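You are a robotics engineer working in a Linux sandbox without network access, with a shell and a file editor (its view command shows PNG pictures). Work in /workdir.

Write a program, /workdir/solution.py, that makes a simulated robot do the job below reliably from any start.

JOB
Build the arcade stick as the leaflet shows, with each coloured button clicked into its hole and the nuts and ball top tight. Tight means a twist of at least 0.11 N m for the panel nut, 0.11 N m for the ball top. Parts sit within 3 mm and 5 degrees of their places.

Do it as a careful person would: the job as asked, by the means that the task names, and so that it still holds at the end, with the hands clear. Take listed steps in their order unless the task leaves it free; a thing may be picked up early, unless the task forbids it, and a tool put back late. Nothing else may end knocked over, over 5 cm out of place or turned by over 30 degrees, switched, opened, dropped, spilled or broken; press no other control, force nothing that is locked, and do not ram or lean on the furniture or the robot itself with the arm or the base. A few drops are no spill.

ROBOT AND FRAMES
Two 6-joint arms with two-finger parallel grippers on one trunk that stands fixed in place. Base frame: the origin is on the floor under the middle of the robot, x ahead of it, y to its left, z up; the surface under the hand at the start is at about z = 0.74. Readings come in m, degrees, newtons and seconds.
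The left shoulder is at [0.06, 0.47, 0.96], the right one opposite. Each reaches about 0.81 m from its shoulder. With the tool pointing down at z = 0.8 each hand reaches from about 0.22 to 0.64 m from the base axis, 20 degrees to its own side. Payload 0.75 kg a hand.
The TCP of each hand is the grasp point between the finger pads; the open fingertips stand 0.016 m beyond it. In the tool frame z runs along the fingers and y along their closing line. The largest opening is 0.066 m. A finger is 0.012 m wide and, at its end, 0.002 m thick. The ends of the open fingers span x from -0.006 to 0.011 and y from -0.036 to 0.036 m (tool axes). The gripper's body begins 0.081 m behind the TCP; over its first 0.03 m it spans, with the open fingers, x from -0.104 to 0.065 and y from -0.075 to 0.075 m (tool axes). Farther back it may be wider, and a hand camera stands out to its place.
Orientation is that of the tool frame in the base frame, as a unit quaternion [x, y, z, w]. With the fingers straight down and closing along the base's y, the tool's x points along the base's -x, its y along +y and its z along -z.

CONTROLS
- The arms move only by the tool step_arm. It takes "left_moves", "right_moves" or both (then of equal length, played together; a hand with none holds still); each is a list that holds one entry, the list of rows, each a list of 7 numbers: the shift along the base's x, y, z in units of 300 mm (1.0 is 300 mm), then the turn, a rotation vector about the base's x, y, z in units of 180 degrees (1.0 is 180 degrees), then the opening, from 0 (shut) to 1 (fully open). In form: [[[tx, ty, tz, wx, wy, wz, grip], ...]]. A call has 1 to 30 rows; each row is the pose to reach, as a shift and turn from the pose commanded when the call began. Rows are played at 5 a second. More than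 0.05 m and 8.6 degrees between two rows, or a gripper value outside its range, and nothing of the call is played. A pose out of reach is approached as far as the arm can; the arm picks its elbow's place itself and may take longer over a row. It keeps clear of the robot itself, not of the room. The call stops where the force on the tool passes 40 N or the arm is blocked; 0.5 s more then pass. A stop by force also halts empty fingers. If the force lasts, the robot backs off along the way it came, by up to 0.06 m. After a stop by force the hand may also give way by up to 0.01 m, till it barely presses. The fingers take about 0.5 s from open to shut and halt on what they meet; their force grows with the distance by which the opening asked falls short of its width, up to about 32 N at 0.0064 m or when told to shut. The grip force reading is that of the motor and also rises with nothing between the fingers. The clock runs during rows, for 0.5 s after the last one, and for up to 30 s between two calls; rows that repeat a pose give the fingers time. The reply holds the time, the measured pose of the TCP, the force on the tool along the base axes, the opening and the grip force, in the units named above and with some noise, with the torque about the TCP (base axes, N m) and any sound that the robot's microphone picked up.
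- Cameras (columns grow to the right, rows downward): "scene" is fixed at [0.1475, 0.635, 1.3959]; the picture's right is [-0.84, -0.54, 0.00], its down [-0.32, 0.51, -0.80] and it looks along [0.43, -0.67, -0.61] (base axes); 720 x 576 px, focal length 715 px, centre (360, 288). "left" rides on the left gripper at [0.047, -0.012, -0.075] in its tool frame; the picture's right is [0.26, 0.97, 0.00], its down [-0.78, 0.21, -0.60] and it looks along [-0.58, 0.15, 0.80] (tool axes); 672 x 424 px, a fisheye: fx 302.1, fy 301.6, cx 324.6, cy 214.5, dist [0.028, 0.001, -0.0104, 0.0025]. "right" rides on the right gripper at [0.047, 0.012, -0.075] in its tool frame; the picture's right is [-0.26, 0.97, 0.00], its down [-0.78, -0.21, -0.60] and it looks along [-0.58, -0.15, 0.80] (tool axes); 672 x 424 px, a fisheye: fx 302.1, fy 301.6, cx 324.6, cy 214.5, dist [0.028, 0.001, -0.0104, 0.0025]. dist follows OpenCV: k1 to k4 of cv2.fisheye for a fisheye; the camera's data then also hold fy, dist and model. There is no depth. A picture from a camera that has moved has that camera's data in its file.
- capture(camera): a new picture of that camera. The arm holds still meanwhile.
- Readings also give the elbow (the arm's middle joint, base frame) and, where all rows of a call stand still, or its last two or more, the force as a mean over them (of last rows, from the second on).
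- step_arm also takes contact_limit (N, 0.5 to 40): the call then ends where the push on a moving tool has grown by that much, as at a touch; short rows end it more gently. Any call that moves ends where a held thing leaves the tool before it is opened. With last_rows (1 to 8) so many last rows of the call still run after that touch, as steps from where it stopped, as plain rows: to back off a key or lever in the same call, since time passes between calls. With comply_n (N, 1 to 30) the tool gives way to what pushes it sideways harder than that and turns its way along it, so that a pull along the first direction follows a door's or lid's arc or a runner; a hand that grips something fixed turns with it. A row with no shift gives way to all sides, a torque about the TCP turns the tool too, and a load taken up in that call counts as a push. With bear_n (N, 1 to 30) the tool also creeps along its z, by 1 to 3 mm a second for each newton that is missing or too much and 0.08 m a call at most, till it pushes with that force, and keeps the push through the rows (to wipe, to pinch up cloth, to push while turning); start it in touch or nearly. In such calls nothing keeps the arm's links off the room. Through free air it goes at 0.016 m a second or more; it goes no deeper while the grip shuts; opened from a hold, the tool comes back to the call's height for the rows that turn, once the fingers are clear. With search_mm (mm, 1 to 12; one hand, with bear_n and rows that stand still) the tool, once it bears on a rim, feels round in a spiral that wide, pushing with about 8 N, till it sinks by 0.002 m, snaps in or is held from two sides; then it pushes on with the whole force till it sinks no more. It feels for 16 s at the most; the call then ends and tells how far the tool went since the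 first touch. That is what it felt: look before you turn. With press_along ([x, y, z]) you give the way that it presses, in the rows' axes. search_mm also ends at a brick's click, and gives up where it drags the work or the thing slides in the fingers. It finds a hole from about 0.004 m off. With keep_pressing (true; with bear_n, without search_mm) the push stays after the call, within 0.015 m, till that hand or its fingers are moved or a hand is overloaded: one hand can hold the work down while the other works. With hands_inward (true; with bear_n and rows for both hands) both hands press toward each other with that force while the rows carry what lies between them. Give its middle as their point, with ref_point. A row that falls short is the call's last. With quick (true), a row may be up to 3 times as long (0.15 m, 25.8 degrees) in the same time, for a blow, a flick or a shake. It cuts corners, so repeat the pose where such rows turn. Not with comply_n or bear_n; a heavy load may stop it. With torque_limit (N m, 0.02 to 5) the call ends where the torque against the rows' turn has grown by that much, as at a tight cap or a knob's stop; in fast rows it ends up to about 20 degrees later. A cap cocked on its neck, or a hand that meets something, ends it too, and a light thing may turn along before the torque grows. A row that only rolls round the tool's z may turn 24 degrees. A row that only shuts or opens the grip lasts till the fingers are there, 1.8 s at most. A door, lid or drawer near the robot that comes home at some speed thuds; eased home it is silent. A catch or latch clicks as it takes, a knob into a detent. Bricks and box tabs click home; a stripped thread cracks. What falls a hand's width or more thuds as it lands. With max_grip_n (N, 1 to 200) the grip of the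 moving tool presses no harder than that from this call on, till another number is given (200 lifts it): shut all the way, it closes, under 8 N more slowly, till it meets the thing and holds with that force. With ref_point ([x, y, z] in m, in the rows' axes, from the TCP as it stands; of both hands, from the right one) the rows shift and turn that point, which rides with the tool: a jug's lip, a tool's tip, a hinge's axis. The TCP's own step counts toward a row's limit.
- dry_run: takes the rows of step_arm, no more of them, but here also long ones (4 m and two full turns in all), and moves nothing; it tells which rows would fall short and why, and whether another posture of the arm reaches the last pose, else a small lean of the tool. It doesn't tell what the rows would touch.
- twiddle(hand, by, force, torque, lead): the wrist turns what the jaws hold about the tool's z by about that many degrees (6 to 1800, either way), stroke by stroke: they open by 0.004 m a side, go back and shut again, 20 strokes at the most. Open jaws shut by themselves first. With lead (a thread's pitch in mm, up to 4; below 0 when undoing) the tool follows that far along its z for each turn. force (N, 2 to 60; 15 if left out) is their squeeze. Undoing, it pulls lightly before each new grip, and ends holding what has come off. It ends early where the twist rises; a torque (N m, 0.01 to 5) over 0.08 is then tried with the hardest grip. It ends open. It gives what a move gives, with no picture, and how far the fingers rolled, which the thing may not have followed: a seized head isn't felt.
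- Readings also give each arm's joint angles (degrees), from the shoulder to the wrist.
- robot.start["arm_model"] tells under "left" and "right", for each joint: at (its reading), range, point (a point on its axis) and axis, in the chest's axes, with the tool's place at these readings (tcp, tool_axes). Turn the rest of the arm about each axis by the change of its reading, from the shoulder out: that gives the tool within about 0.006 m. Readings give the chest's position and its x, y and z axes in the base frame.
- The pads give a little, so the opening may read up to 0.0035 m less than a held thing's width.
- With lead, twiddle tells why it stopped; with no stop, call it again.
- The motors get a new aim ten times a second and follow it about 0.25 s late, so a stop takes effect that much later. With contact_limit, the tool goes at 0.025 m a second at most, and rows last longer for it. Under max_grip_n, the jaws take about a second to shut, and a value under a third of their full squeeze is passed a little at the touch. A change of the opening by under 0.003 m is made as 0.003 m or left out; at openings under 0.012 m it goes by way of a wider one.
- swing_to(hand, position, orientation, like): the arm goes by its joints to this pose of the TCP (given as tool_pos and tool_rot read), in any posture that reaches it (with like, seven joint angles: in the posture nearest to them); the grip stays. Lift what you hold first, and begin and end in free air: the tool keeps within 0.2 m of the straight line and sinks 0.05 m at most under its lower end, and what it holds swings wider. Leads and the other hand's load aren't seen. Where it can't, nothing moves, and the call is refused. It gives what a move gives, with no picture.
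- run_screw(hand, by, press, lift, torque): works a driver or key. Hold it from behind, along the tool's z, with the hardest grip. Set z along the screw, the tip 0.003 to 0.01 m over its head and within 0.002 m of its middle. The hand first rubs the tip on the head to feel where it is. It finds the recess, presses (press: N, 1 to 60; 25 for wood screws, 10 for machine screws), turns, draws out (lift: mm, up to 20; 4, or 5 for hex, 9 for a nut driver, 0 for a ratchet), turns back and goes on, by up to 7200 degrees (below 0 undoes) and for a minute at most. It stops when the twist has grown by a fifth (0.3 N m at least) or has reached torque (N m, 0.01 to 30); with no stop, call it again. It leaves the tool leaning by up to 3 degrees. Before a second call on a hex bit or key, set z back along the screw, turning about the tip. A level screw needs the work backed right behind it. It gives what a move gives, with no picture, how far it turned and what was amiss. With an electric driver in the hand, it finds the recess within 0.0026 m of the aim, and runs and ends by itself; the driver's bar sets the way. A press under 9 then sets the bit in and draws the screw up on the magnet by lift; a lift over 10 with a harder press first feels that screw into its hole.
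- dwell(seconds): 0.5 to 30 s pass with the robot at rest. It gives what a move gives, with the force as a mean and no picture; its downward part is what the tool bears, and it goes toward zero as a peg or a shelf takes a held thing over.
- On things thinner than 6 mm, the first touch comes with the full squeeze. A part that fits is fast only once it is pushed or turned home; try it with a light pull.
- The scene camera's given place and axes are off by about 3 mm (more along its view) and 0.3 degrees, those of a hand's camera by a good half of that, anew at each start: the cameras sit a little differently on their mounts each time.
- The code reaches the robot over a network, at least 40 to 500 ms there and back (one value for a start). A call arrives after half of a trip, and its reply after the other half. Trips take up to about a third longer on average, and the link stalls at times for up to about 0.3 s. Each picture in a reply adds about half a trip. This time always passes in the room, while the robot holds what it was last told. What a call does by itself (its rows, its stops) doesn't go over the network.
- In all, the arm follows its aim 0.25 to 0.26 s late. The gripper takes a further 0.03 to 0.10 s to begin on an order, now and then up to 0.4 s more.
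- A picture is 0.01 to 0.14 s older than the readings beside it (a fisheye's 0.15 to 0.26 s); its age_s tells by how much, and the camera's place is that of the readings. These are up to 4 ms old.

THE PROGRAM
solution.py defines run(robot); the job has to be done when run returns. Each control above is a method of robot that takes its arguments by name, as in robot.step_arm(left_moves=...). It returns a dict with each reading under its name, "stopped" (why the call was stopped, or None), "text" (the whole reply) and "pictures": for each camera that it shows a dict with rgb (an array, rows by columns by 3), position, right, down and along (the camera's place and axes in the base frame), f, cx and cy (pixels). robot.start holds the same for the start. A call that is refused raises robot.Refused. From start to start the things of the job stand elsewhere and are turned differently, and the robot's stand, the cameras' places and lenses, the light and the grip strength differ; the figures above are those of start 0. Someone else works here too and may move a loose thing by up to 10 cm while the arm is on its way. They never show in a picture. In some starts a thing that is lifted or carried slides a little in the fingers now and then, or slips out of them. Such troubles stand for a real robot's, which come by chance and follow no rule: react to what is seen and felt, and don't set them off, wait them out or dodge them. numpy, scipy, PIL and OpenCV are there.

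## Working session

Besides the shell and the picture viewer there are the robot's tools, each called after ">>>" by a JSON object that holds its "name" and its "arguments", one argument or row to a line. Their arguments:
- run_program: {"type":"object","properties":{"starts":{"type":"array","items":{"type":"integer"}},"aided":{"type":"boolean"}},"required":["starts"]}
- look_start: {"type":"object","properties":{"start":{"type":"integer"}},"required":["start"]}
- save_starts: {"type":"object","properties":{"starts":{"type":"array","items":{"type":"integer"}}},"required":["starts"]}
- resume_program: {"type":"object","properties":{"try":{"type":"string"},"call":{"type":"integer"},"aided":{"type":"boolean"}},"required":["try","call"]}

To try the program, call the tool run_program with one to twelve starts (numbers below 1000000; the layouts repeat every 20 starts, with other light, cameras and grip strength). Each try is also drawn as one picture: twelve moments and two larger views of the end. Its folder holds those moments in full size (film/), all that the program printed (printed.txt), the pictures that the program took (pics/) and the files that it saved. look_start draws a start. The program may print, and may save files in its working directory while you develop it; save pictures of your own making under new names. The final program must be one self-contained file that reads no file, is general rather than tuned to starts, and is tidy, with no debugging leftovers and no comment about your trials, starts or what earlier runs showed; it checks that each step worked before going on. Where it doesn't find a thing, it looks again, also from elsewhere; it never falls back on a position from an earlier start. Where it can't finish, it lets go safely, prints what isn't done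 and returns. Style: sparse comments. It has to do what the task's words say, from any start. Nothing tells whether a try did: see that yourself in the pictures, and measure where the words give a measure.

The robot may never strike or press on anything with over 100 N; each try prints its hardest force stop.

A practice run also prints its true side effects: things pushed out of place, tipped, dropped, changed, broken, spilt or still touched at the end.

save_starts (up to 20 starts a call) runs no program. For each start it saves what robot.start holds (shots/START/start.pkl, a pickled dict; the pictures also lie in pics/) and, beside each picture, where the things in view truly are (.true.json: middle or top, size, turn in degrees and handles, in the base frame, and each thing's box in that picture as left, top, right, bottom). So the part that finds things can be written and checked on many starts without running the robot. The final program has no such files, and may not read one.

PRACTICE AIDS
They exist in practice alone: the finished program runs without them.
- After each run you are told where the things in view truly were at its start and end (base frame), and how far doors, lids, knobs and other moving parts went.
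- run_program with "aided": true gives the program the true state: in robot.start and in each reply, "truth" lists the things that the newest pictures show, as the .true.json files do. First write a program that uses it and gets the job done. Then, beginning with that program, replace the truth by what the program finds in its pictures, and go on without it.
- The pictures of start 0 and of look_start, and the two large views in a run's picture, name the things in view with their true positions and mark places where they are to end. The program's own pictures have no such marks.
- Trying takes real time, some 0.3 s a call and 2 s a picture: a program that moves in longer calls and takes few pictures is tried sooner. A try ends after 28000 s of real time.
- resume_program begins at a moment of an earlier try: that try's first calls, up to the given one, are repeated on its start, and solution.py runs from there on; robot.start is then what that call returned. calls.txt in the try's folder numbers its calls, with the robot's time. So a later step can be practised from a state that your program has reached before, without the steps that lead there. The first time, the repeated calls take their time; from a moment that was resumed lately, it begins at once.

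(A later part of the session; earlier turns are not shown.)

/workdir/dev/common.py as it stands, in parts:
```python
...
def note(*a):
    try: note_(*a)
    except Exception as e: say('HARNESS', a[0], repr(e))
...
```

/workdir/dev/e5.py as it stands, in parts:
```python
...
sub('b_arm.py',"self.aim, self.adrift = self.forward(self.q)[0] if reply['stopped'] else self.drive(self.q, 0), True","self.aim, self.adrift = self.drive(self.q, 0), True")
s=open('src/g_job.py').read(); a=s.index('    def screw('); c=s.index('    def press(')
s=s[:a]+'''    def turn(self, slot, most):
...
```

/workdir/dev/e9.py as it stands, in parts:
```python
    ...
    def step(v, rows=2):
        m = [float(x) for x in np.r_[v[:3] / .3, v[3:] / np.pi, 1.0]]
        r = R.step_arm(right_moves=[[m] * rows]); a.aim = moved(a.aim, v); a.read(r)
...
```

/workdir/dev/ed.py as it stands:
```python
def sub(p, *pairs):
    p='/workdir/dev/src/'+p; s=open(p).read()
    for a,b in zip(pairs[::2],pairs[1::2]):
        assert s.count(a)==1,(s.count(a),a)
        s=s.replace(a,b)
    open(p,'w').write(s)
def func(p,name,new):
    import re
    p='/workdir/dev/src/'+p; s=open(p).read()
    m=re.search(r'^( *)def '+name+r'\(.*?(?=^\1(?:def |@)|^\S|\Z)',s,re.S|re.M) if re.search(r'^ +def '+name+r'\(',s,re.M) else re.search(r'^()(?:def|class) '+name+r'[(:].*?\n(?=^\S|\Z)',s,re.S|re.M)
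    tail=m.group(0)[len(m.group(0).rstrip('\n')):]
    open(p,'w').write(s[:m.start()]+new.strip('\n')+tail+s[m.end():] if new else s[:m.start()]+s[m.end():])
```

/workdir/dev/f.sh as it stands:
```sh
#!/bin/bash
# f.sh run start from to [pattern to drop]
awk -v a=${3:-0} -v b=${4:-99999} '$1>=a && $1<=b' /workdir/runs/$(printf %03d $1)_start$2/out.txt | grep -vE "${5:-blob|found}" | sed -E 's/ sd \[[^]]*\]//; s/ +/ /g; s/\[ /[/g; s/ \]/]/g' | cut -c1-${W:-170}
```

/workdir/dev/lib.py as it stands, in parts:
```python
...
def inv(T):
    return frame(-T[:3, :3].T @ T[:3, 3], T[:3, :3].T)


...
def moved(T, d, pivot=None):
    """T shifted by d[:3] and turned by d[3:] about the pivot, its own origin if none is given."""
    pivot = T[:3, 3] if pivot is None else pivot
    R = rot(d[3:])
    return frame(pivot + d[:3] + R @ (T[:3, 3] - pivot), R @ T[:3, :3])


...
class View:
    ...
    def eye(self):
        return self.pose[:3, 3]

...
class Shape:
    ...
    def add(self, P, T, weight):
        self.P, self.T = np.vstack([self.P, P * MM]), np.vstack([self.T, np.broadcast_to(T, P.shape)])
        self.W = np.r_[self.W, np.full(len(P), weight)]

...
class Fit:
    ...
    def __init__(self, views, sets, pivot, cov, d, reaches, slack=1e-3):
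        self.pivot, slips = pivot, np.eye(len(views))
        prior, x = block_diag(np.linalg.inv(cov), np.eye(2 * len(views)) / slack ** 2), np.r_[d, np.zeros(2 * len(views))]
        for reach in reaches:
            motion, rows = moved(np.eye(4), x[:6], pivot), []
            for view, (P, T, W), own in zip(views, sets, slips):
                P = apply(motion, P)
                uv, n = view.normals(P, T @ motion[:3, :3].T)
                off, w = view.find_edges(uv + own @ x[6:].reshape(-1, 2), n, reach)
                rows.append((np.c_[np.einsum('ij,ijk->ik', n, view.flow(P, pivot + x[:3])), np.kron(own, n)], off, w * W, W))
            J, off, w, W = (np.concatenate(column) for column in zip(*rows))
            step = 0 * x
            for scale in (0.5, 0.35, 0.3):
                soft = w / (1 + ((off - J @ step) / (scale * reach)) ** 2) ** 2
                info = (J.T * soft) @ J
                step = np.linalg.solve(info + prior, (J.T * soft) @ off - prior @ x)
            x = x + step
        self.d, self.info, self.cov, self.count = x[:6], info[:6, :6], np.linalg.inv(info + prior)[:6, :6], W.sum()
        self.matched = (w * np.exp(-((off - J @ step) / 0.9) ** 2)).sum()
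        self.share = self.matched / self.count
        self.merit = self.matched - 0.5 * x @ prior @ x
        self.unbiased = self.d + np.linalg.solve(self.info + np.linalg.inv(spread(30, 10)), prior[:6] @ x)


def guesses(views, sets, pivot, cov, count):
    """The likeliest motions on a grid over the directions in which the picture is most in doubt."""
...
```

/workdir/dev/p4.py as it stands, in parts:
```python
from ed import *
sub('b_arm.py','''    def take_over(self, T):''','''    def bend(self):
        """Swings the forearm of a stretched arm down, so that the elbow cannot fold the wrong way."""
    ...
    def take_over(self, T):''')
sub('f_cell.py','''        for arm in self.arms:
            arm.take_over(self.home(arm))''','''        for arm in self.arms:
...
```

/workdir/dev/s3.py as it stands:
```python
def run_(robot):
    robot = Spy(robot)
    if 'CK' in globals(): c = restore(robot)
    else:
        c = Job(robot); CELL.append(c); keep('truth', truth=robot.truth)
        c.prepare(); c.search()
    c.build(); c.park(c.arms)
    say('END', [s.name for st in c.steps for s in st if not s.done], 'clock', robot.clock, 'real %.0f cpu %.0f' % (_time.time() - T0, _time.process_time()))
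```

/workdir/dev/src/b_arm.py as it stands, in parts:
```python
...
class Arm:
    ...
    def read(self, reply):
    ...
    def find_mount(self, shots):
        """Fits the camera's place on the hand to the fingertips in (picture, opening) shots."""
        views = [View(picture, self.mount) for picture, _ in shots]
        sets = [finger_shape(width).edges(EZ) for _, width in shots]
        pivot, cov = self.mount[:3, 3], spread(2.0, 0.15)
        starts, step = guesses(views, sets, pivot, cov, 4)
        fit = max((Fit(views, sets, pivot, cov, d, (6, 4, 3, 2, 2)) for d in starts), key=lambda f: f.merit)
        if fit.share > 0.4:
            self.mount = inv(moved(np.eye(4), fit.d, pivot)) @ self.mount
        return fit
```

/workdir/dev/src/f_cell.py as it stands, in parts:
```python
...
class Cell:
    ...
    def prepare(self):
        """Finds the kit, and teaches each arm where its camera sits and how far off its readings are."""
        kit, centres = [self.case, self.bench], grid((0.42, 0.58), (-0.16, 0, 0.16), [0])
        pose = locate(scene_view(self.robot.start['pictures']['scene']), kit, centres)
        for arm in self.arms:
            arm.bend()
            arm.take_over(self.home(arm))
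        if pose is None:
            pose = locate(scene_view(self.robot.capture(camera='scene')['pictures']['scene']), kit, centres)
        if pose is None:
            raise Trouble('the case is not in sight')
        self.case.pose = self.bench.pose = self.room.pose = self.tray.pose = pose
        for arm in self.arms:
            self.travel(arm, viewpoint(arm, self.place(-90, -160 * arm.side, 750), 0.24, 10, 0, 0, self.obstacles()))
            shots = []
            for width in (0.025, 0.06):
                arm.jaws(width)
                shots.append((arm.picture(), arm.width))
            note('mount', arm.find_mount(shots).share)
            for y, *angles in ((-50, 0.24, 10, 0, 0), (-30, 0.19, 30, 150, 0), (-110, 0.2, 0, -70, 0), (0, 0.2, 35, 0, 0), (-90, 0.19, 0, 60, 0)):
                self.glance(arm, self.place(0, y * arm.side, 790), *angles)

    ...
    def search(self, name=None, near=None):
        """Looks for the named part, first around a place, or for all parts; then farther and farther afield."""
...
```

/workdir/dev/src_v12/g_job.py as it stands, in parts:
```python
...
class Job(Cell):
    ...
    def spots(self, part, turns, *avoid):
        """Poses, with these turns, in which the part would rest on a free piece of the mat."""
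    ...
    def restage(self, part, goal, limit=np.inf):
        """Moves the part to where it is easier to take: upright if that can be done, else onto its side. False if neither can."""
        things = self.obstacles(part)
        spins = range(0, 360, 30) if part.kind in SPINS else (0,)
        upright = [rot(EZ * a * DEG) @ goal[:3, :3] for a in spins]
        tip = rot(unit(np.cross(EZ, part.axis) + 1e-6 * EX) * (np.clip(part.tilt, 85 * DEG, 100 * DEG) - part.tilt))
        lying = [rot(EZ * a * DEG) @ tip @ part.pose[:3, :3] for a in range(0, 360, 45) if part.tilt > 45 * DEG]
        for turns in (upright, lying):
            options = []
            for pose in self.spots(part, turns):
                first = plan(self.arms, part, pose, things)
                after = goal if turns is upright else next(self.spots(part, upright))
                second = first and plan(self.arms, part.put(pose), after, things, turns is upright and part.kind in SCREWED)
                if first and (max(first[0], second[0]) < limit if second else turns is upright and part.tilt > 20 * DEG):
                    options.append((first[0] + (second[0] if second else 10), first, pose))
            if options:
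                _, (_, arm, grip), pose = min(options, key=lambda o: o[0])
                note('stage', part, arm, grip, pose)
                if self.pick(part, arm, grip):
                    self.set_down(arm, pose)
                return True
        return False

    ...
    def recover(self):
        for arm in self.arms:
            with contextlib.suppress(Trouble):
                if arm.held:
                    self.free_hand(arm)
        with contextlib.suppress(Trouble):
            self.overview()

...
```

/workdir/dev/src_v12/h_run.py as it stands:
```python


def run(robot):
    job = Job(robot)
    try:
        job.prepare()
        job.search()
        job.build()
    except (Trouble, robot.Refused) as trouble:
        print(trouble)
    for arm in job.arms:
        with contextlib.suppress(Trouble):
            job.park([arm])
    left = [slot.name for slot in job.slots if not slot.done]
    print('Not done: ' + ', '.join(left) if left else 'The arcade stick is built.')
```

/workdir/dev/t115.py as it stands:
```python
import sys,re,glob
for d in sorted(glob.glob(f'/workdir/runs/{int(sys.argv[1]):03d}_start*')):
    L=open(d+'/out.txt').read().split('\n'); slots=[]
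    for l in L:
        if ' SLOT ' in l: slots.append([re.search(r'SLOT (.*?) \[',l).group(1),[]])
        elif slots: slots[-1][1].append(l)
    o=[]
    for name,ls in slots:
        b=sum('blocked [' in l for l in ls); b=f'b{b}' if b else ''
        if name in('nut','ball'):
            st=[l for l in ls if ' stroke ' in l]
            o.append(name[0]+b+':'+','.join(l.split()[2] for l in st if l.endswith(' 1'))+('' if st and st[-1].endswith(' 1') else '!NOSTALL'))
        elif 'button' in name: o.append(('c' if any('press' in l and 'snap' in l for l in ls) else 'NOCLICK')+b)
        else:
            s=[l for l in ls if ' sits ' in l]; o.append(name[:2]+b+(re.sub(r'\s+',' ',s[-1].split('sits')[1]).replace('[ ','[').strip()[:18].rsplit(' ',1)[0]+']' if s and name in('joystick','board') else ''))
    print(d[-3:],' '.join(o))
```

```bash
cd /workdir/dev; cat > p5.py <<'E'
from ed import *
sub('f_cell.py',"note('mount', arm.find_mount(shots).share)","arm.find_mount(shots)")
sub('b_arm.py',"""            self.mount = inv(moved(np.eye(4), fit.d, pivot)) @ self.mount
        return fit""","""            self.mount = inv(moved(np.eye(4), fit.d, pivot)) @ self.mount
        note('mount', fit.share)""","starts, step = guesses(views, sets, pivot, cov, 4)","starts = guesses(views, sets, pivot, cov, 4)[0]")
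sub('g_job.py',"next(self.spots(part, upright))","next(self.spots(part, upright), goal)")
func('g_job.py','build','''
    def attempt(self, step, *args):
        try:
            step(*args)
        except (Trouble, ValueError) as trouble:
            note('TROUBLE', trouble)
            print(f'Setback: {trouble}.')
            self.recover()

    def build(self):
        for slot in iter(self.next_slot, None):
            note('SLOT', self, slot)
            self.attempt(self.fill, slot)
''')
sub('h_run.py',"        job.search()","        job.attempt(job.search)","""    except (Trouble, robot.Refused) as trouble:
        print(trouble)""","""    except (Trouble, ValueError, robot.Refused) as trouble:
        print(f'Stopped: {trouble}.')""")
E
PYTHONPATH=. python3 p5.py
sed -i 's/c.prepare(); c.search()/c.prepare(); c.attempt(c.search)/' s3.py
cat > final.py <<'E'
import ast,glob,re,sys,collections
s=''.join(open(f).read() for f in sorted(glob.glob('/workdir/dev/src/[a-x]_*.py')))
L=s.split('\n'); drop=set()
for n in ast.walk(ast.parse(s)):
    if isinstance(n,ast.Expr) and isinstance(n.value,ast.Call) and getattr(n.value.func,'id','')=='note': drop|=set(range(n.lineno-1,n.end_lineno))
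    if isinstance(n,ast.FunctionDef) and n.name in ('ray','hit'): drop|=set(range(n.lineno-1,n.end_lineno+1))
s='\n'.join(l for i,l in enumerate(L) if i not in drop)
for a,b in [("self.d, self.info, self.cov, self.count = x[:6], info[:6, :6], np.linalg.inv(info + prior)[:6, :6], W.sum()","self.d, self.info, self.count = x[:6], info[:6, :6], W.sum()")]:
    assert a in s,a; s=s.replace(a,b)
open(sys.argv[1],'w').write(s)
T=ast.parse(s); loads=collections.Counter()
for n in ast.walk(T):
    if isinstance(n,ast.Name) and isinstance(n.ctx,ast.Load): loads[n.id]+=1
    if isinstance(n,ast.Attribute) and isinstance(n.ctx,ast.Load): loads[n.attr]+=1
import builtins
defined=set(dir(builtins))
for n in ast.walk(T):
    name=getattr(n,'name',None) if isinstance(n,(ast.FunctionDef,ast.ClassDef,ast.ExceptHandler)) else n.id if isinstance(n,ast.Name) and isinstance(n.ctx,ast.Store) else n.attr if isinstance(n,ast.Attribute) and isinstance(n.ctx,ast.Store) else (n.asname or n.name) if isinstance(n,ast.alias) else n.arg if isinstance(n,ast.arg) else None
    if name: defined.add(name)
    if name and not loads[name] and not name.startswith('_') and name!='run': print('unused',name,n.lineno)
    if isinstance(n,ast.FunctionDef):
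        st={m.id for m in ast.walk(n) if isinstance(m,ast.Name) and isinstance(m.ctx,ast.Store)}|{a.arg for a in n.args.args}; ld={m.id for m in ast.walk(n) if isinstance(m,ast.Name) and isinstance(m.ctx,ast.Load)}
        if st-ld-{'_','self'}: print('local',n.name,st-ld-{'_','self'})
print('undefined',{n.id for n in ast.walk(T) if isinstance(n,ast.Name)}-defined)
print(len(s.split('\n')),'lines; longest',max(map(len,s.split('\n'))),'over 140:',sum(len(l)>140 for l in s.split('\n')))
E
python3 final.py /workdir/dev/final_solution.py; grep -n "note\|mmdeg" final_solution.py; ./mk.sh common.py s3.py
```

```text
local settle {'k'}
unused torque 658
unused right 1302
undefined set()
2058 lines; longest 149 over 140: 6
```

>>> {"name": "run_program", "arguments": {
  "starts": [182,185,188,189,190,192,194,195,191,180,184,193]
}}

```text
start 182: the program ran to its end; ended at 4380 s after 1511 calls; force stops 0; side effects: none; picture: runs/052_start182/film.png
truly, at the start (base frame, m): encoder board middle [0.35, 0.08, 0.766], turned -90.0 degrees; joystick unit middle [0.306, -0.05, 0.794], turned 67.0 degrees; top panel middle [0.465, 0.228, 0.765], turned 0.0 degrees; shaft sleeve middle [0.504, -0.152, 0.768], turned -178.0 degrees; dust washer middle [0.333, -0.175, 0.761], turned -90.0 degrees; panel nut middle [0.385, -0.175, 0.756], turned 0.0 degrees; panel nut middle [0.397, -0.241, 0.756], turned -33.0 degrees; panel nut middle [0.439, -0.336, 0.756], turned -9.0 degrees; panel nut middle [0.394, -0.303, 0.756], turned -156.0 degrees; blue arcade button middle [0.554, -0.368, 0.755], turned -128.0 degrees; red arcade button middle [0.497, -0.358, 0.755], turned -70.0 degrees; yellow arcade button middle [0.511, -0.246, 0.765], turned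 -90.0 degrees; white arcade button middle [0.563, -0.246, 0.765], turned -90.0 degrees; white arcade button middle [0.459, -0.192, 0.765], turned -90.0 degrees; yellow arcade button middle [0.511, -0.192, 0.765], turned -90.0 degrees; blue arcade button middle [0.563, -0.192, 0.765], turned -90.0 degrees
truly, at the end (base frame, m): top panel middle [0.484, -0.015, 0.801], turned -90.0 degrees; shaft sleeve middle [0.486, 0.056, 0.82], turned 148.0 degrees; dust washer middle [0.487, 0.055, 0.804], turned -4.0 degrees; panel nut middle [0.42, -0.119, 0.809], turned 28.0 degrees; panel nut middle [0.548, -0.119, 0.809], turned -63.0 degrees; panel nut middle [0.549, 0.089, 0.809], turned 57.0 degrees; panel nut middle [0.421, 0.089, 0.809], turned 168.0 degrees; blue arcade button middle [0.478, -0.071, 0.795], turned -98.0 degrees; red arcade button middle [0.516, -0.035, 0.795], turned -97.0 degrees; yellow arcade button middle [0.478, -0.035, 0.795], turned -73.0 degrees; white arcade button middle [0.466, -0.001, 0.795], turned -98.0 degrees; white arcade button middle [0.51, -0.107, 0.795], turned -90.0 degrees; yellow arcade button middle [0.516, -0.071, 0.795], turned -85.0 degrees; blue arcade button middle [0.504, -0.001, 0.795], turned -40.0 degrees; red arcade button middle [0.472, -0.107, 0.795], turned -129.0 degrees; ball top middle [0.486, 0.056, 0.855], turned -114.0 degrees
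Setback: the left hand did not get through: stopped in row 7 (left hand): the held thing left the tool; the commanded pose is now the measured one.

start 185: the program ran to its end; ended at 3733 s after 1440 calls; force stops 0; side effects: none; picture: runs/052_start185/film.png
truly, at the start (base frame, m): encoder board middle [0.4, 0.08, 0.766], turned -90.0 degrees; joystick unit middle [0.311, -0.039, 0.788], turned 76.0 degrees; top panel middle [0.515, 0.228, 0.765], turned 0.0 degrees; shaft sleeve middle [0.402, -0.122, 0.768], turned -81.0 degrees; dust washer middle [0.383, -0.175, 0.761], turned -90.0 degrees; panel nut middle [0.438, -0.17, 0.756], turned 120.0 degrees; panel nut middle [0.454, -0.267, 0.756], turned 134.0 degrees; panel nut middle [0.386, -0.395, 0.746], turned 21.0 degrees; panel nut middle [0.492, -0.338, 0.756], turned -26.0 degrees; blue arcade button middle [0.398, -0.303, 0.765], turned 5.0 degrees; red arcade button middle [0.509, -0.246, 0.765], turned -90.0 degrees; yellow arcade button middle [0.561, -0.246, 0.765], turned -90.0 degrees; white arcade button middle [0.555, -0.367, 0.755], turned -123.0 degrees; white arcade button middle [0.509, -0.192, 0.765], turned -90.0 degrees; yellow arcade button middle [0.561, -0.192, 0.765], turned -90.0 degrees; blue arcade button middle [0.613, -0.192, 0.765], turned -90.0 degrees
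truly, at the end (base frame, m): top panel middle [0.521, 0.004, 0.801], turned -92.0 degrees; shaft sleeve middle [0.524, 0.076, 0.82], turned -86.0 degrees; dust washer middle [0.524, 0.076, 0.804], turned 6.0 degrees; panel nut middle [0.454, -0.097, 0.809], turned 144.0 degrees; panel nut middle [0.582, -0.1, 0.809], turned -127.0 degrees; panel nut middle [0.587, 0.108, 0.809], turned 127.0 degrees; panel nut middle [0.459, 0.111, 0.809], turned 11.0 degrees; blue arcade button middle [0.513, -0.051, 0.795], turned 89.0 degrees; red arcade button middle [0.552, -0.016, 0.795], turned -16.0 degrees; yellow arcade button middle [0.514, -0.015, 0.795], turned -42.0 degrees; white arcade button middle [0.503, 0.019, 0.795], turned -34.0 degrees; white arcade button middle [0.545, -0.088, 0.795], turned -82.0 degrees; yellow arcade button middle [0.551, -0.052, 0.795], turned -47.0 degrees; blue arcade button middle [0.541, 0.018, 0.795], turned 37.0 degrees; red arcade button middle [0.507, -0.087, 0.795], turned 150.0 degrees; ball top middle [0.524, 0.076, 0.855], turned 4.0 degrees
Setback: the blue button cannot be set down the way it is held.

start 188: the program ran to its end; ended at 3844 s after 1554 calls; force stops 0; side effects: none; picture: runs/052_start188/film.png
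truly, at the start (base frame, m): encoder board middle [0.45, 0.08, 0.766], turned -90.0 degrees; joystick unit middle [0.37, -0.032, 0.789], turned -67.0 degrees; top panel middle [0.565, 0.228, 0.765], turned 0.0 degrees; shaft sleeve middle [0.482, -0.245, 0.768], turned 88.0 degrees; dust washer middle [0.433, -0.175, 0.761], turned -90.0 degrees; panel nut middle [0.434, -0.331, 0.756], turned -49.0 degrees; panel nut middle [0.517, -0.269, 0.756], turned 16.0 degrees; panel nut middle [0.554, -0.348, 0.751], turned -154.0 degrees; panel nut middle [0.484, -0.122, 0.756], turned 42.0 degrees; blue arcade button middle [0.663, -0.3, 0.765], turned -90.0 degrees; red arcade button middle [0.621, -0.36, 0.755], turned -101.0 degrees; yellow arcade button middle [0.611, -0.246, 0.765], turned -90.0 degrees; white arcade button middle [0.663, -0.246, 0.765], turned -90.0 degrees; white arcade button middle [0.427, -0.229, 0.765], turned -22.0 degrees; yellow arcade button middle [0.611, -0.192, 0.765], turned -90.0 degrees; blue arcade button middle [0.452, -0.394, 0.755], turned -67.0 degrees
truly, at the end (base frame, m): top panel middle [0.553, 0.02, 0.801], turned -93.0 degrees; shaft sleeve middle [0.558, 0.09, 0.82], turned 43.0 degrees; dust washer middle [0.558, 0.089, 0.804], turned -20.0 degrees; panel nut middle [0.494, 0.127, 0.809], turned 60.0 degrees; panel nut middle [0.611, -0.087, 0.809], turned 107.0 degrees; panel nut middle [0.622, 0.121, 0.809], turned 44.0 degrees; panel nut middle [0.483, -0.08, 0.809], turned 66.0 degrees; blue arcade button middle [0.544, -0.036, 0.795], turned -68.0 degrees; red arcade button middle [0.536, -0.072, 0.795], turned -59.0 degrees; yellow arcade button middle [0.546, 0.0, 0.795], turned -33.0 degrees; white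 arcade button middle [0.574, -0.074, 0.795], turned -73.0 degrees; white arcade button middle [0.535, 0.034, 0.795], turned 64.0 degrees; yellow arcade button middle [0.582, -0.038, 0.795], turned -65.0 degrees; blue arcade button middle [0.573, 0.032, 0.795], turned 19.0 degrees; red arcade button middle [0.584, -0.002, 0.795], turned -108.0 degrees; ball top middle [0.558, 0.09, 0.855], turned -172.0 degrees
Setback: the left hand does not reach that far.

start 189: the program ran to its end; ended at 3713 s after 1473 calls; force stops 0; side effects: none; picture: runs/052_start189/film.png
truly, at the start (base frame, m): encoder board middle [0.35, 0.03, 0.766], turned -90.0 degrees; joystick unit middle [0.336, -0.108, 0.794], turned -15.0 degrees; top panel middle [0.465, 0.178, 0.765], turned 0.0 degrees; shaft sleeve middle [0.567, -0.209, 0.768], turned -28.0 degrees; dust washer middle [0.333, -0.225, 0.761], turned -90.0 degrees; panel nut middle [0.398, -0.254, 0.756], turned 179.0 degrees; panel nut middle [0.558, -0.432, 0.746], turned 36.0 degrees; panel nut middle [0.445, -0.428, 0.746], turned -45.0 degrees; panel nut middle [0.397, -0.365, 0.756], turned -90.0 degrees; blue arcade button middle [0.563, -0.35, 0.765], turned -90.0 degrees; red arcade button middle [0.459, -0.296, 0.765], turned -90.0 degrees; yellow arcade button middle [0.511, -0.296, 0.765], turned -90.0 degrees; white arcade button middle [0.563, -0.296, 0.765], turned -90.0 degrees; white arcade button middle [0.406, -0.3, 0.765], turned 92.0 degrees; yellow arcade button middle [0.361, -0.425, 0.755], turned 8.0 degrees; blue arcade button middle [0.503, -0.425, 0.755], turned -137.0 degrees
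truly, at the end (base frame, m): top panel middle [0.47, -0.039, 0.801], turned -89.0 degrees; shaft sleeve middle [0.469, 0.032, 0.82], turned -36.0 degrees; dust washer middle [0.469, 0.032, 0.804], turned -15.0 degrees; panel nut middle [0.408, -0.144, 0.809], turned -170.0 degrees; panel nut middle [0.53, 0.068, 0.809], turned 138.0 degrees; panel nut middle [0.402, 0.064, 0.809], turned -56.0 degrees; panel nut middle [0.536, -0.14, 0.809], turned 14.0 degrees; blue arcade button middle [0.489, -0.024, 0.795], turned -94.0 degrees; red arcade button middle [0.502, -0.058, 0.795], turned 2.0 degrees; yellow arcade button middle [0.503, -0.094, 0.795], turned -68.0 degrees; white arcade button middle [0.498, -0.13, 0.795], turned -113.0 degrees; white arcade button middle [0.451, -0.025, 0.795], turned 158.0 degrees; yellow arcade button middle [0.464, -0.059, 0.795], turned -25.0 degrees; blue arcade button middle [0.465, -0.095, 0.795], turned -105.0 degrees; red arcade button middle [0.46, -0.131, 0.795], turned 117.0 degrees; ball top middle [0.469, 0.032, 0.855], turned -130.0 degrees

start 190: the program ran to its end; ended at 4079 s after 1403 calls; force stops 0; side effects: none; picture: runs/052_start190/film.png
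truly, at the start (base frame, m): encoder board middle [0.3, 0.08, 0.766], turned -90.0 degrees; joystick unit middle [0.305, -0.076, 0.794], turned 6.0 degrees; top panel middle [0.415, 0.228, 0.765], turned 0.0 degrees; shaft sleeve middle [0.403, -0.154, 0.768], turned 120.0 degrees; dust washer middle [0.283, -0.175, 0.761], turned -90.0 degrees; panel nut middle [0.331, -0.158, 0.756], turned 9.0 degrees; panel nut middle [0.347, -0.209, 0.756], turned -90.0 degrees; panel nut middle [0.311, -0.331, 0.756], turned 171.0 degrees; panel nut middle [0.282, -0.394, 0.746], turned 13.0 degrees; blue arcade button middle [0.369, -0.367, 0.755], turned 136.0 degrees; red arcade button middle [0.409, -0.246, 0.765], turned -90.0 degrees; yellow arcade button middle [0.433, -0.389, 0.755], turned 26.0 degrees; white arcade button middle [0.353, -0.261, 0.765], turned 118.0 degrees; white arcade button middle [0.409, -0.192, 0.765], turned -90.0 degrees; yellow arcade button middle [0.461, -0.192, 0.765], turned -90.0 degrees; blue arcade button middle [0.513, -0.192, 0.765], turned -90.0 degrees
truly, at the end (base frame, m): top panel middle [0.442, -0.011, 0.801], turned -88.0 degrees; shaft sleeve middle [0.441, 0.059, 0.82], turned 81.0 degrees; dust washer middle [0.442, 0.058, 0.804], turned -161.0 degrees; panel nut middle [0.381, -0.117, 0.809], turned 36.0 degrees; panel nut middle [0.509, -0.112, 0.809], turned -90.0 degrees; panel nut middle [0.374, 0.091, 0.809], turned 130.0 degrees; panel nut middle [0.502, 0.096, 0.809], turned 79.0 degrees; blue arcade button middle [0.437, -0.067, 0.795], turned 163.0 degrees; red arcade button middle [0.474, -0.03, 0.795], turned -103.0 degrees; yellow arcade button middle [0.436, -0.031, 0.795], turned 69.0 degrees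; white arcade button middle [0.423, 0.003, 0.795], turned 110.0 degrees; white arcade button middle [0.471, -0.102, 0.795], turned -94.0 degrees; yellow arcade button middle [0.475, -0.066, 0.795], turned -78.0 degrees; blue arcade button middle [0.461, 0.004, 0.795], turned -88.0 degrees; red arcade button middle [0.433, -0.103, 0.795], turned 132.0 degrees; ball top middle [0.441, 0.059, 0.855], turned -129.0 degrees

start 192: the program ran to its end; ended at 3556 s after 1437 calls; force stops 0; side effects: none; picture: runs/052_start192/film.png
truly, at the start (base frame, m): encoder board middle [0.3, 0.03, 0.766], turned -90.0 degrees; joystick unit middle [0.226, -0.082, 0.79], turned 117.0 degrees; top panel middle [0.415, 0.178, 0.765], turned 0.0 degrees; shaft sleeve middle [0.322, -0.218, 0.768], turned -76.0 degrees; dust washer middle [0.283, -0.225, 0.761], turned -90.0 degrees; panel nut middle [0.3, -0.291, 0.756], turned -107.0 degrees; panel nut middle [0.421, -0.435, 0.746], turned -129.0 degrees; panel nut middle [0.364, -0.308, 0.756], turned -63.0 degrees; panel nut middle [0.34, -0.17, 0.756], turned 87.0 degrees; blue arcade button middle [0.513, -0.35, 0.765], turned -90.0 degrees; red arcade button middle [0.334, -0.421, 0.755], turned -41.0 degrees; yellow arcade button middle [0.288, -0.346, 0.765], turned -136.0 degrees; white arcade button middle [0.513, -0.296, 0.765], turned -90.0 degrees; white arcade button middle [0.409, -0.242, 0.765], turned -90.0 degrees; yellow arcade button middle [0.511, -0.209, 0.765], turned 81.0 degrees; blue arcade button middle [0.411, -0.384, 0.765], turned 16.0 degrees
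truly, at the end (base frame, m): top panel middle [0.433, -0.052, 0.801], turned -88.0 degrees; shaft sleeve middle [0.432, 0.019, 0.82], turned -16.0 degrees; dust washer middle [0.433, 0.02, 0.804], turned 6.0 degrees; panel nut middle [0.366, 0.051, 0.809], turned 2.0 degrees; panel nut middle [0.494, 0.055, 0.809], turned 18.0 degrees; panel nut middle [0.5, -0.153, 0.809], turned -11.0 degrees; panel nut middle [0.372, -0.157, 0.809], turned 121.0 degrees; blue arcade button middle [0.453, -0.037, 0.795], turned -24.0 degrees; red arcade button middle [0.424, -0.144, 0.795], turned -15.0 degrees; yellow arcade button middle [0.428, -0.072, 0.795], turned -104.0 degrees; white arcade button middle [0.415, -0.038, 0.795], turned -101.0 degrees; white arcade button middle [0.462, -0.143, 0.795], turned -78.0 degrees; yellow arcade button middle [0.467, -0.107, 0.795], turned 63.0 degrees; blue arcade button middle [0.429, -0.108, 0.795], turned 48.0 degrees; red arcade button middle [0.466, -0.071, 0.795], turned -35.0 degrees; ball top middle [0.432, 0.019, 0.855], turned -130.0 degrees

start 194: the program ran to its end; ended at 4353 s after 1549 calls; force stops 0; side effects: none; picture: runs/052_start194/film.png
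truly, at the start (base frame, m): encoder board middle [0.35, 0.08, 0.766], turned -90.0 degrees; joystick unit middle [0.299, -0.022, 0.794], turned -79.0 degrees; top panel middle [0.465, 0.228, 0.765], turned 0.0 degrees; shaft sleeve middle [0.413, -0.171, 0.768], turned -123.0 degrees; dust washer middle [0.333, -0.175, 0.761], turned -90.0 degrees; panel nut middle [0.486, -0.393, 0.746], turned -69.0 degrees; panel nut middle [0.397, -0.209, 0.756], turned -90.0 degrees; panel nut middle [0.395, -0.299, 0.756], turned -49.0 degrees; panel nut middle [0.415, -0.38, 0.746], turned 126.0 degrees; blue arcade button middle [0.615, -0.365, 0.755], turned -128.0 degrees; red arcade button middle [0.459, -0.246, 0.765], turned -90.0 degrees; yellow arcade button middle [0.511, -0.246, 0.765], turned -90.0 degrees; white arcade button middle [0.563, -0.246, 0.765], turned -90.0 degrees; white arcade button middle [0.459, -0.192, 0.765], turned -90.0 degrees; yellow arcade button middle [0.341, -0.377, 0.755], turned -156.0 degrees; blue arcade button middle [0.355, -0.233, 0.765], turned -178.0 degrees
truly, at the end (base frame, m): top panel middle [0.492, -0.011, 0.801], turned -87.0 degrees; shaft sleeve middle [0.492, 0.06, 0.82], turned -44.0 degrees; dust washer middle [0.491, 0.06, 0.804], turned -5.0 degrees; panel nut middle [0.552, 0.097, 0.809], turned 14.0 degrees; panel nut middle [0.433, -0.117, 0.809], turned -55.0 degrees; panel nut middle [0.561, -0.111, 0.809], turned -83.0 degrees; panel nut middle [0.424, 0.091, 0.809], turned 106.0 degrees; blue arcade button middle [0.489, -0.067, 0.795], turned -46.0 degrees; red arcade button middle [0.525, -0.029, 0.795], turned -112.0 degrees; yellow arcade button middle [0.527, -0.065, 0.795], turned -78.0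 degrees; white arcade button middle [0.474, 0.003, 0.795], turned -83.0 degrees; white arcade button middle [0.523, -0.101, 0.795], turned -93.0 degrees; yellow arcade button middle [0.487, -0.031, 0.795], turned 103.0 degrees; blue arcade button middle [0.512, 0.004, 0.795], turned 120.0 degrees; red arcade button middle [0.485, -0.103, 0.795], turned -72.0 degrees; ball top middle [0.491, 0.06, 0.855], turned -69.0 degrees
Setback: the joystick does not go into its place.

start 195: the program ran to its end; ended at 3704 s after 1466 calls; force stops 0; side effects: none; picture: runs/052_start195/film.png
truly, at the start (base frame, m): encoder board middle [0.35, 0.08, 0.766], turned -90.0 degrees; joystick unit middle [0.35, -0.032, 0.794], turned -90.0 degrees; top panel middle [0.465, 0.228, 0.765], turned 0.0 degrees; shaft sleeve middle [0.337, -0.11, 0.768], turned -90.0 degrees; dust washer middle [0.333, -0.175, 0.761], turned -90.0 degrees; panel nut middle [0.388, -0.1, 0.756], turned -101.0 degrees; panel nut middle [0.35, -0.324, 0.756], turned -22.0 degrees; panel nut middle [0.393, -0.179, 0.756], turned 132.0 degrees; panel nut middle [0.419, -0.319, 0.756], turned 178.0 degrees; blue arcade button middle [0.553, -0.362, 0.755], turned 78.0 degrees; red arcade button middle [0.459, -0.246, 0.765], turned -90.0 degrees; yellow arcade button middle [0.511, -0.246, 0.765], turned -90.0 degrees; white arcade button middle [0.563, -0.246, 0.765], turned -90.0 degrees; white arcade button middle [0.459, -0.192, 0.765], turned -90.0 degrees; yellow arcade button middle [0.354, -0.371, 0.755], turned 70.0 degrees; blue arcade button middle [0.496, -0.363, 0.755], turned -31.0 degrees
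truly, at the end (base frame, m): top panel middle [0.489, -0.012, 0.801], turned -90.0 degrees; shaft sleeve middle [0.492, 0.058, 0.82], turned -58.0 degrees; dust washer middle [0.492, 0.058, 0.804], turned -173.0 degrees; panel nut middle [0.425, -0.115, 0.809], turned -58.0 degrees; panel nut middle [0.554, 0.092, 0.809], turned 51.0 degrees; panel nut middle [0.553, -0.116, 0.809], turned -156.0 degrees; panel nut middle [0.426, 0.093, 0.809], turned -50.0 degrees; blue arcade button middle [0.483, -0.068, 0.795], turned 112.0 degrees; red arcade button middle [0.521, -0.033, 0.795], turned -9.0 degrees; yellow arcade button middle [0.521, -0.069, 0.795], turned -45.0 degrees; white arcade button middle [0.471, 0.002, 0.795], turned -90.0 degrees; white arcade button middle [0.515, -0.105, 0.795], turned -81.0 degrees; yellow arcade button middle [0.483, -0.032, 0.795], turned -168.0 degrees; red arcade button middle [0.477, -0.104, 0.795], turned -70.0 degrees; ball top middle [0.492, 0.058, 0.855], turned 68.0 degrees
Setback: the joystick does not go into its place.

start 191: the program ran to its end; ended at 5086 s after 2096 calls; force stops 0; side effects: none; picture: runs/052_start191/film.png
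truly, at the start (base frame, m): encoder board middle [0.35, 0.08, 0.766], turned -90.0 degrees; joystick unit middle [0.274, -0.027, 0.79], turned -115.0 degrees; top panel middle [0.465, 0.228, 0.765], turned 0.0 degrees; shaft sleeve middle [0.337, -0.11, 0.768], turned -90.0 degrees; dust washer middle [0.333, -0.175, 0.761], turned -90.0 degrees; panel nut middle [0.389, -0.136, 0.756], turned 171.0 degrees; panel nut middle [0.41, -0.186, 0.756], turned 172.0 degrees; panel nut middle [0.355, -0.27, 0.756], turned 33.0 degrees; panel nut middle [0.336, -0.332, 0.756], turned 145.0 degrees; blue arcade button middle [0.522, -0.362, 0.755], turned -136.0 degrees; red arcade button middle [0.346, -0.393, 0.755], turned 140.0 degrees; yellow arcade button middle [0.413, -0.333, 0.765], turned 100.0 degrees; white arcade button middle [0.563, -0.246, 0.765], turned -90.0 degrees; white arcade button middle [0.422, -0.256, 0.765], turned -17.0 degrees; yellow arcade button middle [0.511, -0.192, 0.765], turned -90.0 degrees; blue arcade button middle [0.563, -0.192, 0.765], turned -90.0 degrees
truly, at the end (base frame, m): joystick unit middle [0.496, 0.058, 0.801], turned -89.0 degrees; top panel middle [0.496, -0.012, 0.801], turned -89.0 degrees; shaft sleeve middle [0.496, 0.058, 0.82], turned -74.0 degrees; dust washer middle [0.516, 0.041, 0.804], turned 11.0 degrees; panel nut middle [0.433, -0.117, 0.809], turned -179.0 degrees; panel nut middle [0.561, -0.114, 0.809], turned 135.0 degrees; panel nut middle [0.429, 0.091, 0.809], turned 147.0 degrees; panel nut middle [0.557, 0.094, 0.809], turned -146.0 degrees; blue arcade button middle [0.491, -0.068, 0.795], turned -106.0 degrees; red arcade button middle [0.485, -0.104, 0.795], turned 136.0 degrees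; yellow arcade button middle [0.49, -0.032, 0.795], turned 76.0 degrees; white arcade button middle [0.523, -0.104, 0.795], turned -106.0 degrees; white arcade button middle [0.477, 0.002, 0.795], turned -62.0 degrees; yellow arcade button middle [0.529, -0.068, 0.795], turned -80.0 degrees; blue arcade button middle [0.515, 0.002, 0.795], turned -55.0 degrees; red arcade button middle [0.528, -0.032, 0.795], turned -103.0 degrees
Setback: the fingers missed the joystick.
Setback: the right hand did not get through: stopped in row 7 (right hand): the held thing left the tool; the commanded pose is now the measured one.
Setback: the washer cannot be brought to its place.
Setback: the washer cannot be brought to its place.
Setback: no washer is in sight.
Setback: the washer cannot be brought to its place.
Setback: the washer cannot be brought to its place.
Setback: the washer cannot be brought to its place.
stopped

start 180: the program ran to its end; ended at 4237 s after 1648 calls; force stops 0; side effects: none; picture: runs/052_start180/film.png
truly, at the start (base frame, m): encoder board middle [0.45, 0.08, 0.766], turned -90.0 degrees; joystick unit middle [0.371, -0.024, 0.789], turned 121.0 degrees; top panel middle [0.565, 0.228, 0.765], turned 0.0 degrees; shaft sleeve middle [0.662, -0.243, 0.768], turned -132.0 degrees; dust washer middle [0.433, -0.175, 0.761], turned -90.0 degrees; panel nut middle [0.444, -0.274, 0.756], turned 51.0 degrees; panel nut middle [0.499, -0.39, 0.746], turned -75.0 degrees; panel nut middle [0.505, -0.195, 0.756], turned 139.0 degrees; panel nut middle [0.494, -0.296, 0.756], turned 81.0 degrees; blue arcade button middle [0.663, -0.3, 0.765], turned -90.0 degrees; red arcade button middle [0.559, -0.246, 0.765],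 turned -90.0 degrees; yellow arcade button middle [0.427, -0.321, 0.765], turned 91.0 degrees; white arcade button middle [0.559, -0.192, 0.765], turned -56.0 degrees; white arcade button middle [0.452, -0.394, 0.755], turned -95.0 degrees; yellow arcade button middle [0.611, -0.192, 0.765], turned -90.0 degrees; blue arcade button middle [0.672, -0.377, 0.755], turned -144.0 degrees
truly, at the end (base frame, m): top panel middle [0.555, 0.021, 0.801], turned -90.0 degrees; shaft sleeve middle [0.556, 0.091, 0.82], turned -64.0 degrees; dust washer middle [0.556, 0.091, 0.804], turned -2.0 degrees; panel nut middle [0.49, 0.125, 0.809], turned 85.0 degrees; panel nut middle [0.618, 0.126, 0.809], turned 33.0 degrees; panel nut middle [0.491, -0.083, 0.809], turned 175.0 degrees; panel nut middle [0.619, -0.082, 0.809], turned 173.0 degrees; blue arcade button middle [0.575, 0.035, 0.795], turned -34.0 degrees; red arcade button middle [0.544, -0.071, 0.795], turned -83.0 degrees; yellow arcade button middle [0.549, 0.001, 0.795], turned 36.0 degrees; white arcade button middle [0.582, -0.071, 0.795], turned -29.0 degrees; white arcade button middle [0.537, 0.035, 0.795], turned -179.0 degrees; yellow arcade button middle [0.588, -0.034, 0.795], turned -100.0 degrees; blue arcade button middle [0.55, -0.035, 0.795], turned -114.0 degrees; red arcade button middle [0.587, 0.002, 0.795], turned 70.0 degrees; ball top middle [0.556, 0.092, 0.855], turned 179.0 degrees
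Setback: the board cannot be set down the way it is held.

start 184: the program ran to its end; ended at 4887 s after 1806 calls; force stops 0; side effects: none; picture: runs/052_start184/film.png
truly, at the start (base frame, m): encoder board middle [0.4, 0.08, 0.766], turned -90.0 degrees; joystick unit middle [0.311, 0.085, 0.788], turned 103.0 degrees; top panel middle [0.515, 0.228, 0.765], turned 0.0 degrees; shaft sleeve middle [0.408, -0.115, 0.768], turned -48.0 degrees; dust washer middle [0.383, -0.175, 0.761], turned -90.0 degrees; panel nut middle [0.457, -0.158, 0.756], turned -86.0 degrees; panel nut middle [0.447, -0.209, 0.756], turned -90.0 degrees; panel nut middle [0.39, -0.309, 0.756], turned -171.0 degrees; panel nut middle [0.447, -0.315, 0.756], turned -90.0 degrees; blue arcade button middle [0.62, -0.396, 0.755], turned -33.0 degrees; red arcade button middle [0.509, -0.246, 0.765], turned -90.0 degrees; yellow arcade button middle [0.531, -0.376, 0.755], turned 159.0 degrees; white arcade button middle [0.563, -0.376, 0.755], turned -67.0 degrees; white arcade button middle [0.445, -0.27, 0.765], turned -157.0 degrees; yellow arcade button middle [0.561, -0.192, 0.765], turned -90.0 degrees; blue arcade button middle [0.613, -0.192, 0.765], turned -90.0 degrees
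truly, at the end (base frame, m): top panel middle [0.516, 0.008, 0.801], turned -89.0 degrees; shaft sleeve middle [0.517, 0.079, 0.82], turned -37.0 degrees; dust washer middle [0.517, 0.078, 0.804], turned -157.0 degrees; panel nut middle [0.454, -0.096, 0.809], turned -56.0 degrees; panel nut middle [0.582, -0.094, 0.809], turned -128.0 degrees; panel nut middle [0.578, 0.114, 0.809], turned -111.0 degrees; panel nut middle [0.45, 0.112, 0.809], turned -79.0 degrees; blue arcade button middle [0.511, -0.048, 0.795], turned -168.0 degrees; red arcade button middle [0.549, -0.011, 0.795], turned -122.0 degrees; yellow arcade button middle [0.511, -0.012, 0.795], turned 139.0 degrees; white arcade button middle [0.498, 0.022, 0.795], turned -14.0 degrees; white arcade button middle [0.544, -0.083, 0.795], turned -111.0 degrees; yellow arcade button middle [0.549, -0.047, 0.795], turned -101.0 degrees; blue arcade button middle [0.536, 0.023, 0.795], turned -44.0 degrees; red arcade button middle [0.506, -0.084, 0.795], turned -54.0 degrees; ball top middle [0.517, 0.079, 0.855], turned -173.0 degrees
Setback: the right hand did not get through: stopped in row 7 (right hand): the held thing left the tool; the commanded pose is now the measured one.

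start 193: the program ran to its end; ended at 3739 s after 1496 calls; force stops 0; side effects: none; picture: runs/052_start193/film.png
truly, at the start (base frame, m): encoder board middle [0.4, 0.08, 0.766], turned -90.0 degrees; joystick unit middle [0.315, -0.005, 0.784], turned 3.0 degrees; top panel middle [0.515, 0.228, 0.765], turned 0.0 degrees; shaft sleeve middle [0.499, -0.149, 0.768], turned -143.0 degrees; dust washer middle [0.383, -0.175, 0.761], turned -90.0 degrees; panel nut middle [0.428, -0.109, 0.756], turned 63.0 degrees; panel nut middle [0.457, -0.235, 0.756], turned 89.0 degrees; panel nut middle [0.617, -0.385, 0.746], turned 133.0 degrees; panel nut middle [0.417, -0.309, 0.756], turned -135.0 degrees; blue arcade button middle [0.613, -0.3, 0.765], turned -90.0 degrees; red arcade button middle [0.473, -0.361, 0.755], turned 165.0 degrees; yellow arcade button middle [0.532, -0.382, 0.755], turned -50.0 degrees; white arcade button middle [0.444, -0.161, 0.765], turned 94.0 degrees; white arcade button middle [0.509, -0.192, 0.765], turned -90.0 degrees; yellow arcade button middle [0.561, -0.192, 0.765], turned -90.0 degrees; blue arcade button middle [0.613, -0.192, 0.765], turned -90.0 degrees
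truly, at the end (base frame, m): top panel middle [0.519, 0.01, 0.801], turned -89.0 degrees; shaft sleeve middle [0.52, 0.081, 0.82], turned -81.0 degrees; dust washer middle [0.52, 0.081, 0.804], turned -155.0 degrees; panel nut middle [0.456, -0.094, 0.809], turned 92.0 degrees; panel nut middle [0.584, -0.093, 0.809], turned 175.0 degrees; panel nut middle [0.582, 0.115, 0.809], turned -134.0 degrees; panel nut middle [0.454, 0.114, 0.809], turned -74.0 degrees; blue arcade button middle [0.514, -0.046, 0.795], turned -69.0 degrees; red arcade button middle [0.552, -0.009, 0.795], turned -100.0 degrees; yellow arcade button middle [0.514, -0.01, 0.795], turned -78.0 degrees; white arcade button middle [0.501, 0.024, 0.795], turned 165.0 degrees; white arcade button middle [0.546, -0.081, 0.795], turned -49.0 degrees; yellow arcade button middle [0.552, -0.045, 0.795], turned -48.0 degrees; blue arcade button middle [0.539, 0.025, 0.795], turned -44.0 degrees; red arcade button middle [0.508, -0.082, 0.795], turned -85.0 degrees; ball top middle [0.52, 0.081, 0.855], turned 0.0 degrees
```

```bash
cd /workdir/dev; python3 t115.py 52 | cut -c1-250; for s in 182 184 191 185 188 180; do n=$(grep -m1 TROUBLE /workdir/runs/052_start$s/out.txt | cut -d' ' -f1); [ $s = 191 ] && n=$(grep TROUBLE /workdir/runs/052_start$s/out.txt | sed -n 2p | cut -d' ' -f1); echo "== $s $n"; W=130 ./f.sh 52 $s $((n-14)) $n 'settle|sink|stroke|truth|look' | tail -7; done
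```

```text
180 job3[0.93 0.51 -0.21] bo bo[0.26 0.34 0.66] pa n:5.82,0.06 n:6.00,0.04 n:6.07,0.08 n:6.00,0.03 c c c c c c c c slb3 wa b:5.81,0.01
182 job2[1.2 -1.02 -1.15] bo[-0.05 0.31 0.61] pa pa n:5.83,0.00 n:5.79,0.01 n:5.82,0.00 n:5.82,0.00 c cb1 c c c c c c sl wab4 b:5.82,0.01
184 job1[2.17 -1.07 -1.7] bo[0.32 -0.37 0.39] pa n:5.89,0.01 n:5.83,0.04 n:5.85,0.01 n:!NOSTALL n:5.81,0.04 c cb1 cb1 c cb2 cb1 c c sl wab1 b:5.81,0.01
185 jo[2.2 -0.77 -1.2] bo[0.56 -0.57 0.25] pa n:5.82,0.01 n:5.83,0.03 n:5.86,0.01 n:5.65,0.03 NOCLICK c c c c c c c c sl wa b:5.81,0.01
188 jo[2.1 -0.63 -0.48] bo[0.23 -0.25 0.13] pa pa n:5.85,0.01 n:5.83,0.00 n:5.83,0.03 n:5.82,0.00 c c c c c c c c sl wab1 b:5.99,0.01
189 job2[1.08 1.13 -0.87] bo[0.42 -0.2 0.44] pa n:6.01,0.01 n:6.00,0.00 n:5.86,0.01 n:5.75,0.01 c cb1 cb1 c c cb1 c c sl wa b:5.81,0.01
190 job4[1.22 -0.01 -1.01] bo[0.21 -0.43 0.15] pa n:5.82,0.01 n:5.88,0.03 n:5.85,0.01 n:5.83,0.00 c c c c c c c c sl wa b:5.78,0.01
191 jo jo[0.99 -0.77 -1.6] bo[0.11 0.09 0.52] pa n:6.01,0.04 n:5.82,0.00 n:5.88,0.01 n:5.92,0.00 cb2 c c cb1 c c c c sl wab1 wa wa wa wa wa wa
192 job4[0.32 -0.39 -1.07] bo[0.29 -0.48 0.17] pab1 n:6.01,0.01 n:5.99,0.01 n:6.03,0.03 n:5.88,0.01 c c cb1 c c c c c slb1 wa bb1:5.76,0.01
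193 jo[1.95 -0.9 -1.42] bob1[-0.03 0.42 0.05] pab1 n:6.01,0.04 n:5.85,0.00 n:5.83,0.01 n:5.78,0.03 c c c cb4 c c c c sl wa b:5.79,0.01
194 job9 jo[0.06 -0.89 -1.29] bo[0.08 0.21 0.26] pa n:5.88,0.06 n:5.76,0.01 n:6.00,0.00 n:5.92,0.06 c c c c c c c c sl wab2 b:5.78,0.01
195 job9 jo[0.96 -0.48 -1.05] bo[0.3 -0.11 0.49] pa n:5.88,0.07 n:5.85,0.03 n:5.85,0.03 n:5.76,0.00 c c c c c c c c sl wa b:5.83,0.01
== 182 248
239 refit panel [0.78 0.96 0.17 -0.05 0.13 0.06] n 424 sh 0.84 -> [-34.53 238.13 764.23]
244 at pick err [0.12 0.78 0.41 0. 0.15 -0.18] 0.00041355455587355205
245 shut width 15.4 of 17.7 33.3
247 refit panel [0.4 1.27 1.17 0.2 0.13 -0.67] n 262 sh 0.80 -> [-34.86 239.21 787.52]
248 >> step_arm stopped in row 7 (left hand): the held thing left the tool; the commanded pose is now the measured one []
248 TROUBLE the left hand did not get through: stopped in row 7 (left hand): the held thing left the tool; the commanded pose is n
== 184 898
887 refit nut [-0.11 -0.13 0.22 0.01 -0.03 0.] n 47 sh 0.76 -> [-160.27 -299.5 750.33]
891 at pick err [-1.22 -1.27 -1.47 -0.13 0.04 0.16] -0.0014660146776389604
892 shut width 21.1 of 22.0 25.8
894 refit nut [0.37 -0.3 1.05 -0.39 0.5 -0.12] n 40 sh 0.84 -> [-158.69 -300.37 775.97]
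897 refit nut [0.18 0.01 -0.4 -0.51 0.18 -0.04] n 38 sh 0.87 -> [-169.56 -60.95 766.96]
898 >> step_arm stopped in row 7 (right hand): the held thing left the tool; the commanded pose is now the measured one []
898 TROUBLE the right hand did not get through: stopped in row 7 (right hand): the held thing left the tool; the commanded pose is
== 191 1371
1362 refit washer [0.07 0.09 -0.06 0.11 0. -0.03] n 64 sh 0.85 -> [-4.85 67.93 849.72]
1362 seat 0 off 0.25 [0. -0.25 46.72 -0.01 -0.1 0.01]
1368 blocked [2.06 0.44 34.77 0.63 -0.43 -0.09]
1371 >> step_arm stopped in row 7 (right hand): the held thing left the tool; the commanded pose is now the measured one []
1371 TROUBLE the right hand did not get through: stopped in row 7 (right hand): the held thing left the tool; the commanded pose i
== 185 853
842 SLOT blue button [20. 14.] clock 2437.1 real 1869 cpu 147 mem 608
842 PLAN blue button [63.6 -182.3 764.1] t0 s0.61 right cost 1.26 lean 35
845 refit button [0.49 0. 0.19 -0. 0.07 -0.] n 89 sh 0.67 -> [64.08 -182.29 749.32]
850 at pick err [-0.85 -0.53 -1.03 -0.1 0.52 0.17] -0.0010326192132421586
851 shut width 31.8 of 33.0 22.9
853 refit button [-0.48 -0.69 0.36 -0.72 -9.12 0.1] n 100 sh 0.70 -> [67.34 -182.05 774.89]
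853 TROUBLE the blue button cannot be set down the way it is held
== 188 296
286 refit panel [-0.27 0.89 0.14 -0.08 0.11 -0.02] n 430 sh 0.79 -> [-35.1 238.65 764.37]
290 at pick err [0.12 -0.64 0.1 -0.23 -0.17 0.21] 0.00010142786254196956
291 shut width 15.7 of 16.3 31.8
293 refit panel [0.8 0.4 0.19 0.57 -0.65 0.39] n 300 sh 0.77 -> [-35.87 238.47 783.94]
296 refit panel [0.7 -0.44 -1.86 -9.07 -12.36 1.36] n 325 sh 0.77 -> [-41.69 31.02 861.47]
296 TROUBLE the left hand does not reach that far
== 180 302
289 slid [-0.33 -2.59 0. 0. 0. -0.93] [-25.05 18.81 0. 0. 0. -0.93]
289 PLAN board [-149.2 90.1 765.9] t0 s0.62 right cost 3.58 lean 30
293 refit board [-0.84 -0.46 0.42 0.02 -0.14 -0.17] n 217 sh 0.67 -> [-149.99 89.69 760.44]
299 at pick err [-0.35 -0.69 -2.17 -0.24 -0.01 0.01] -0.002168490225956332
300 shut width 11.0 of 12.0 20.9
302 refit board [-0.35 -0.74 -0.37 5.5 -0.57 -0.73] n 118 sh 0.66 -> [-150.02 88.14 785.54]
302 TROUBLE the board cannot be set down the way it is held
```

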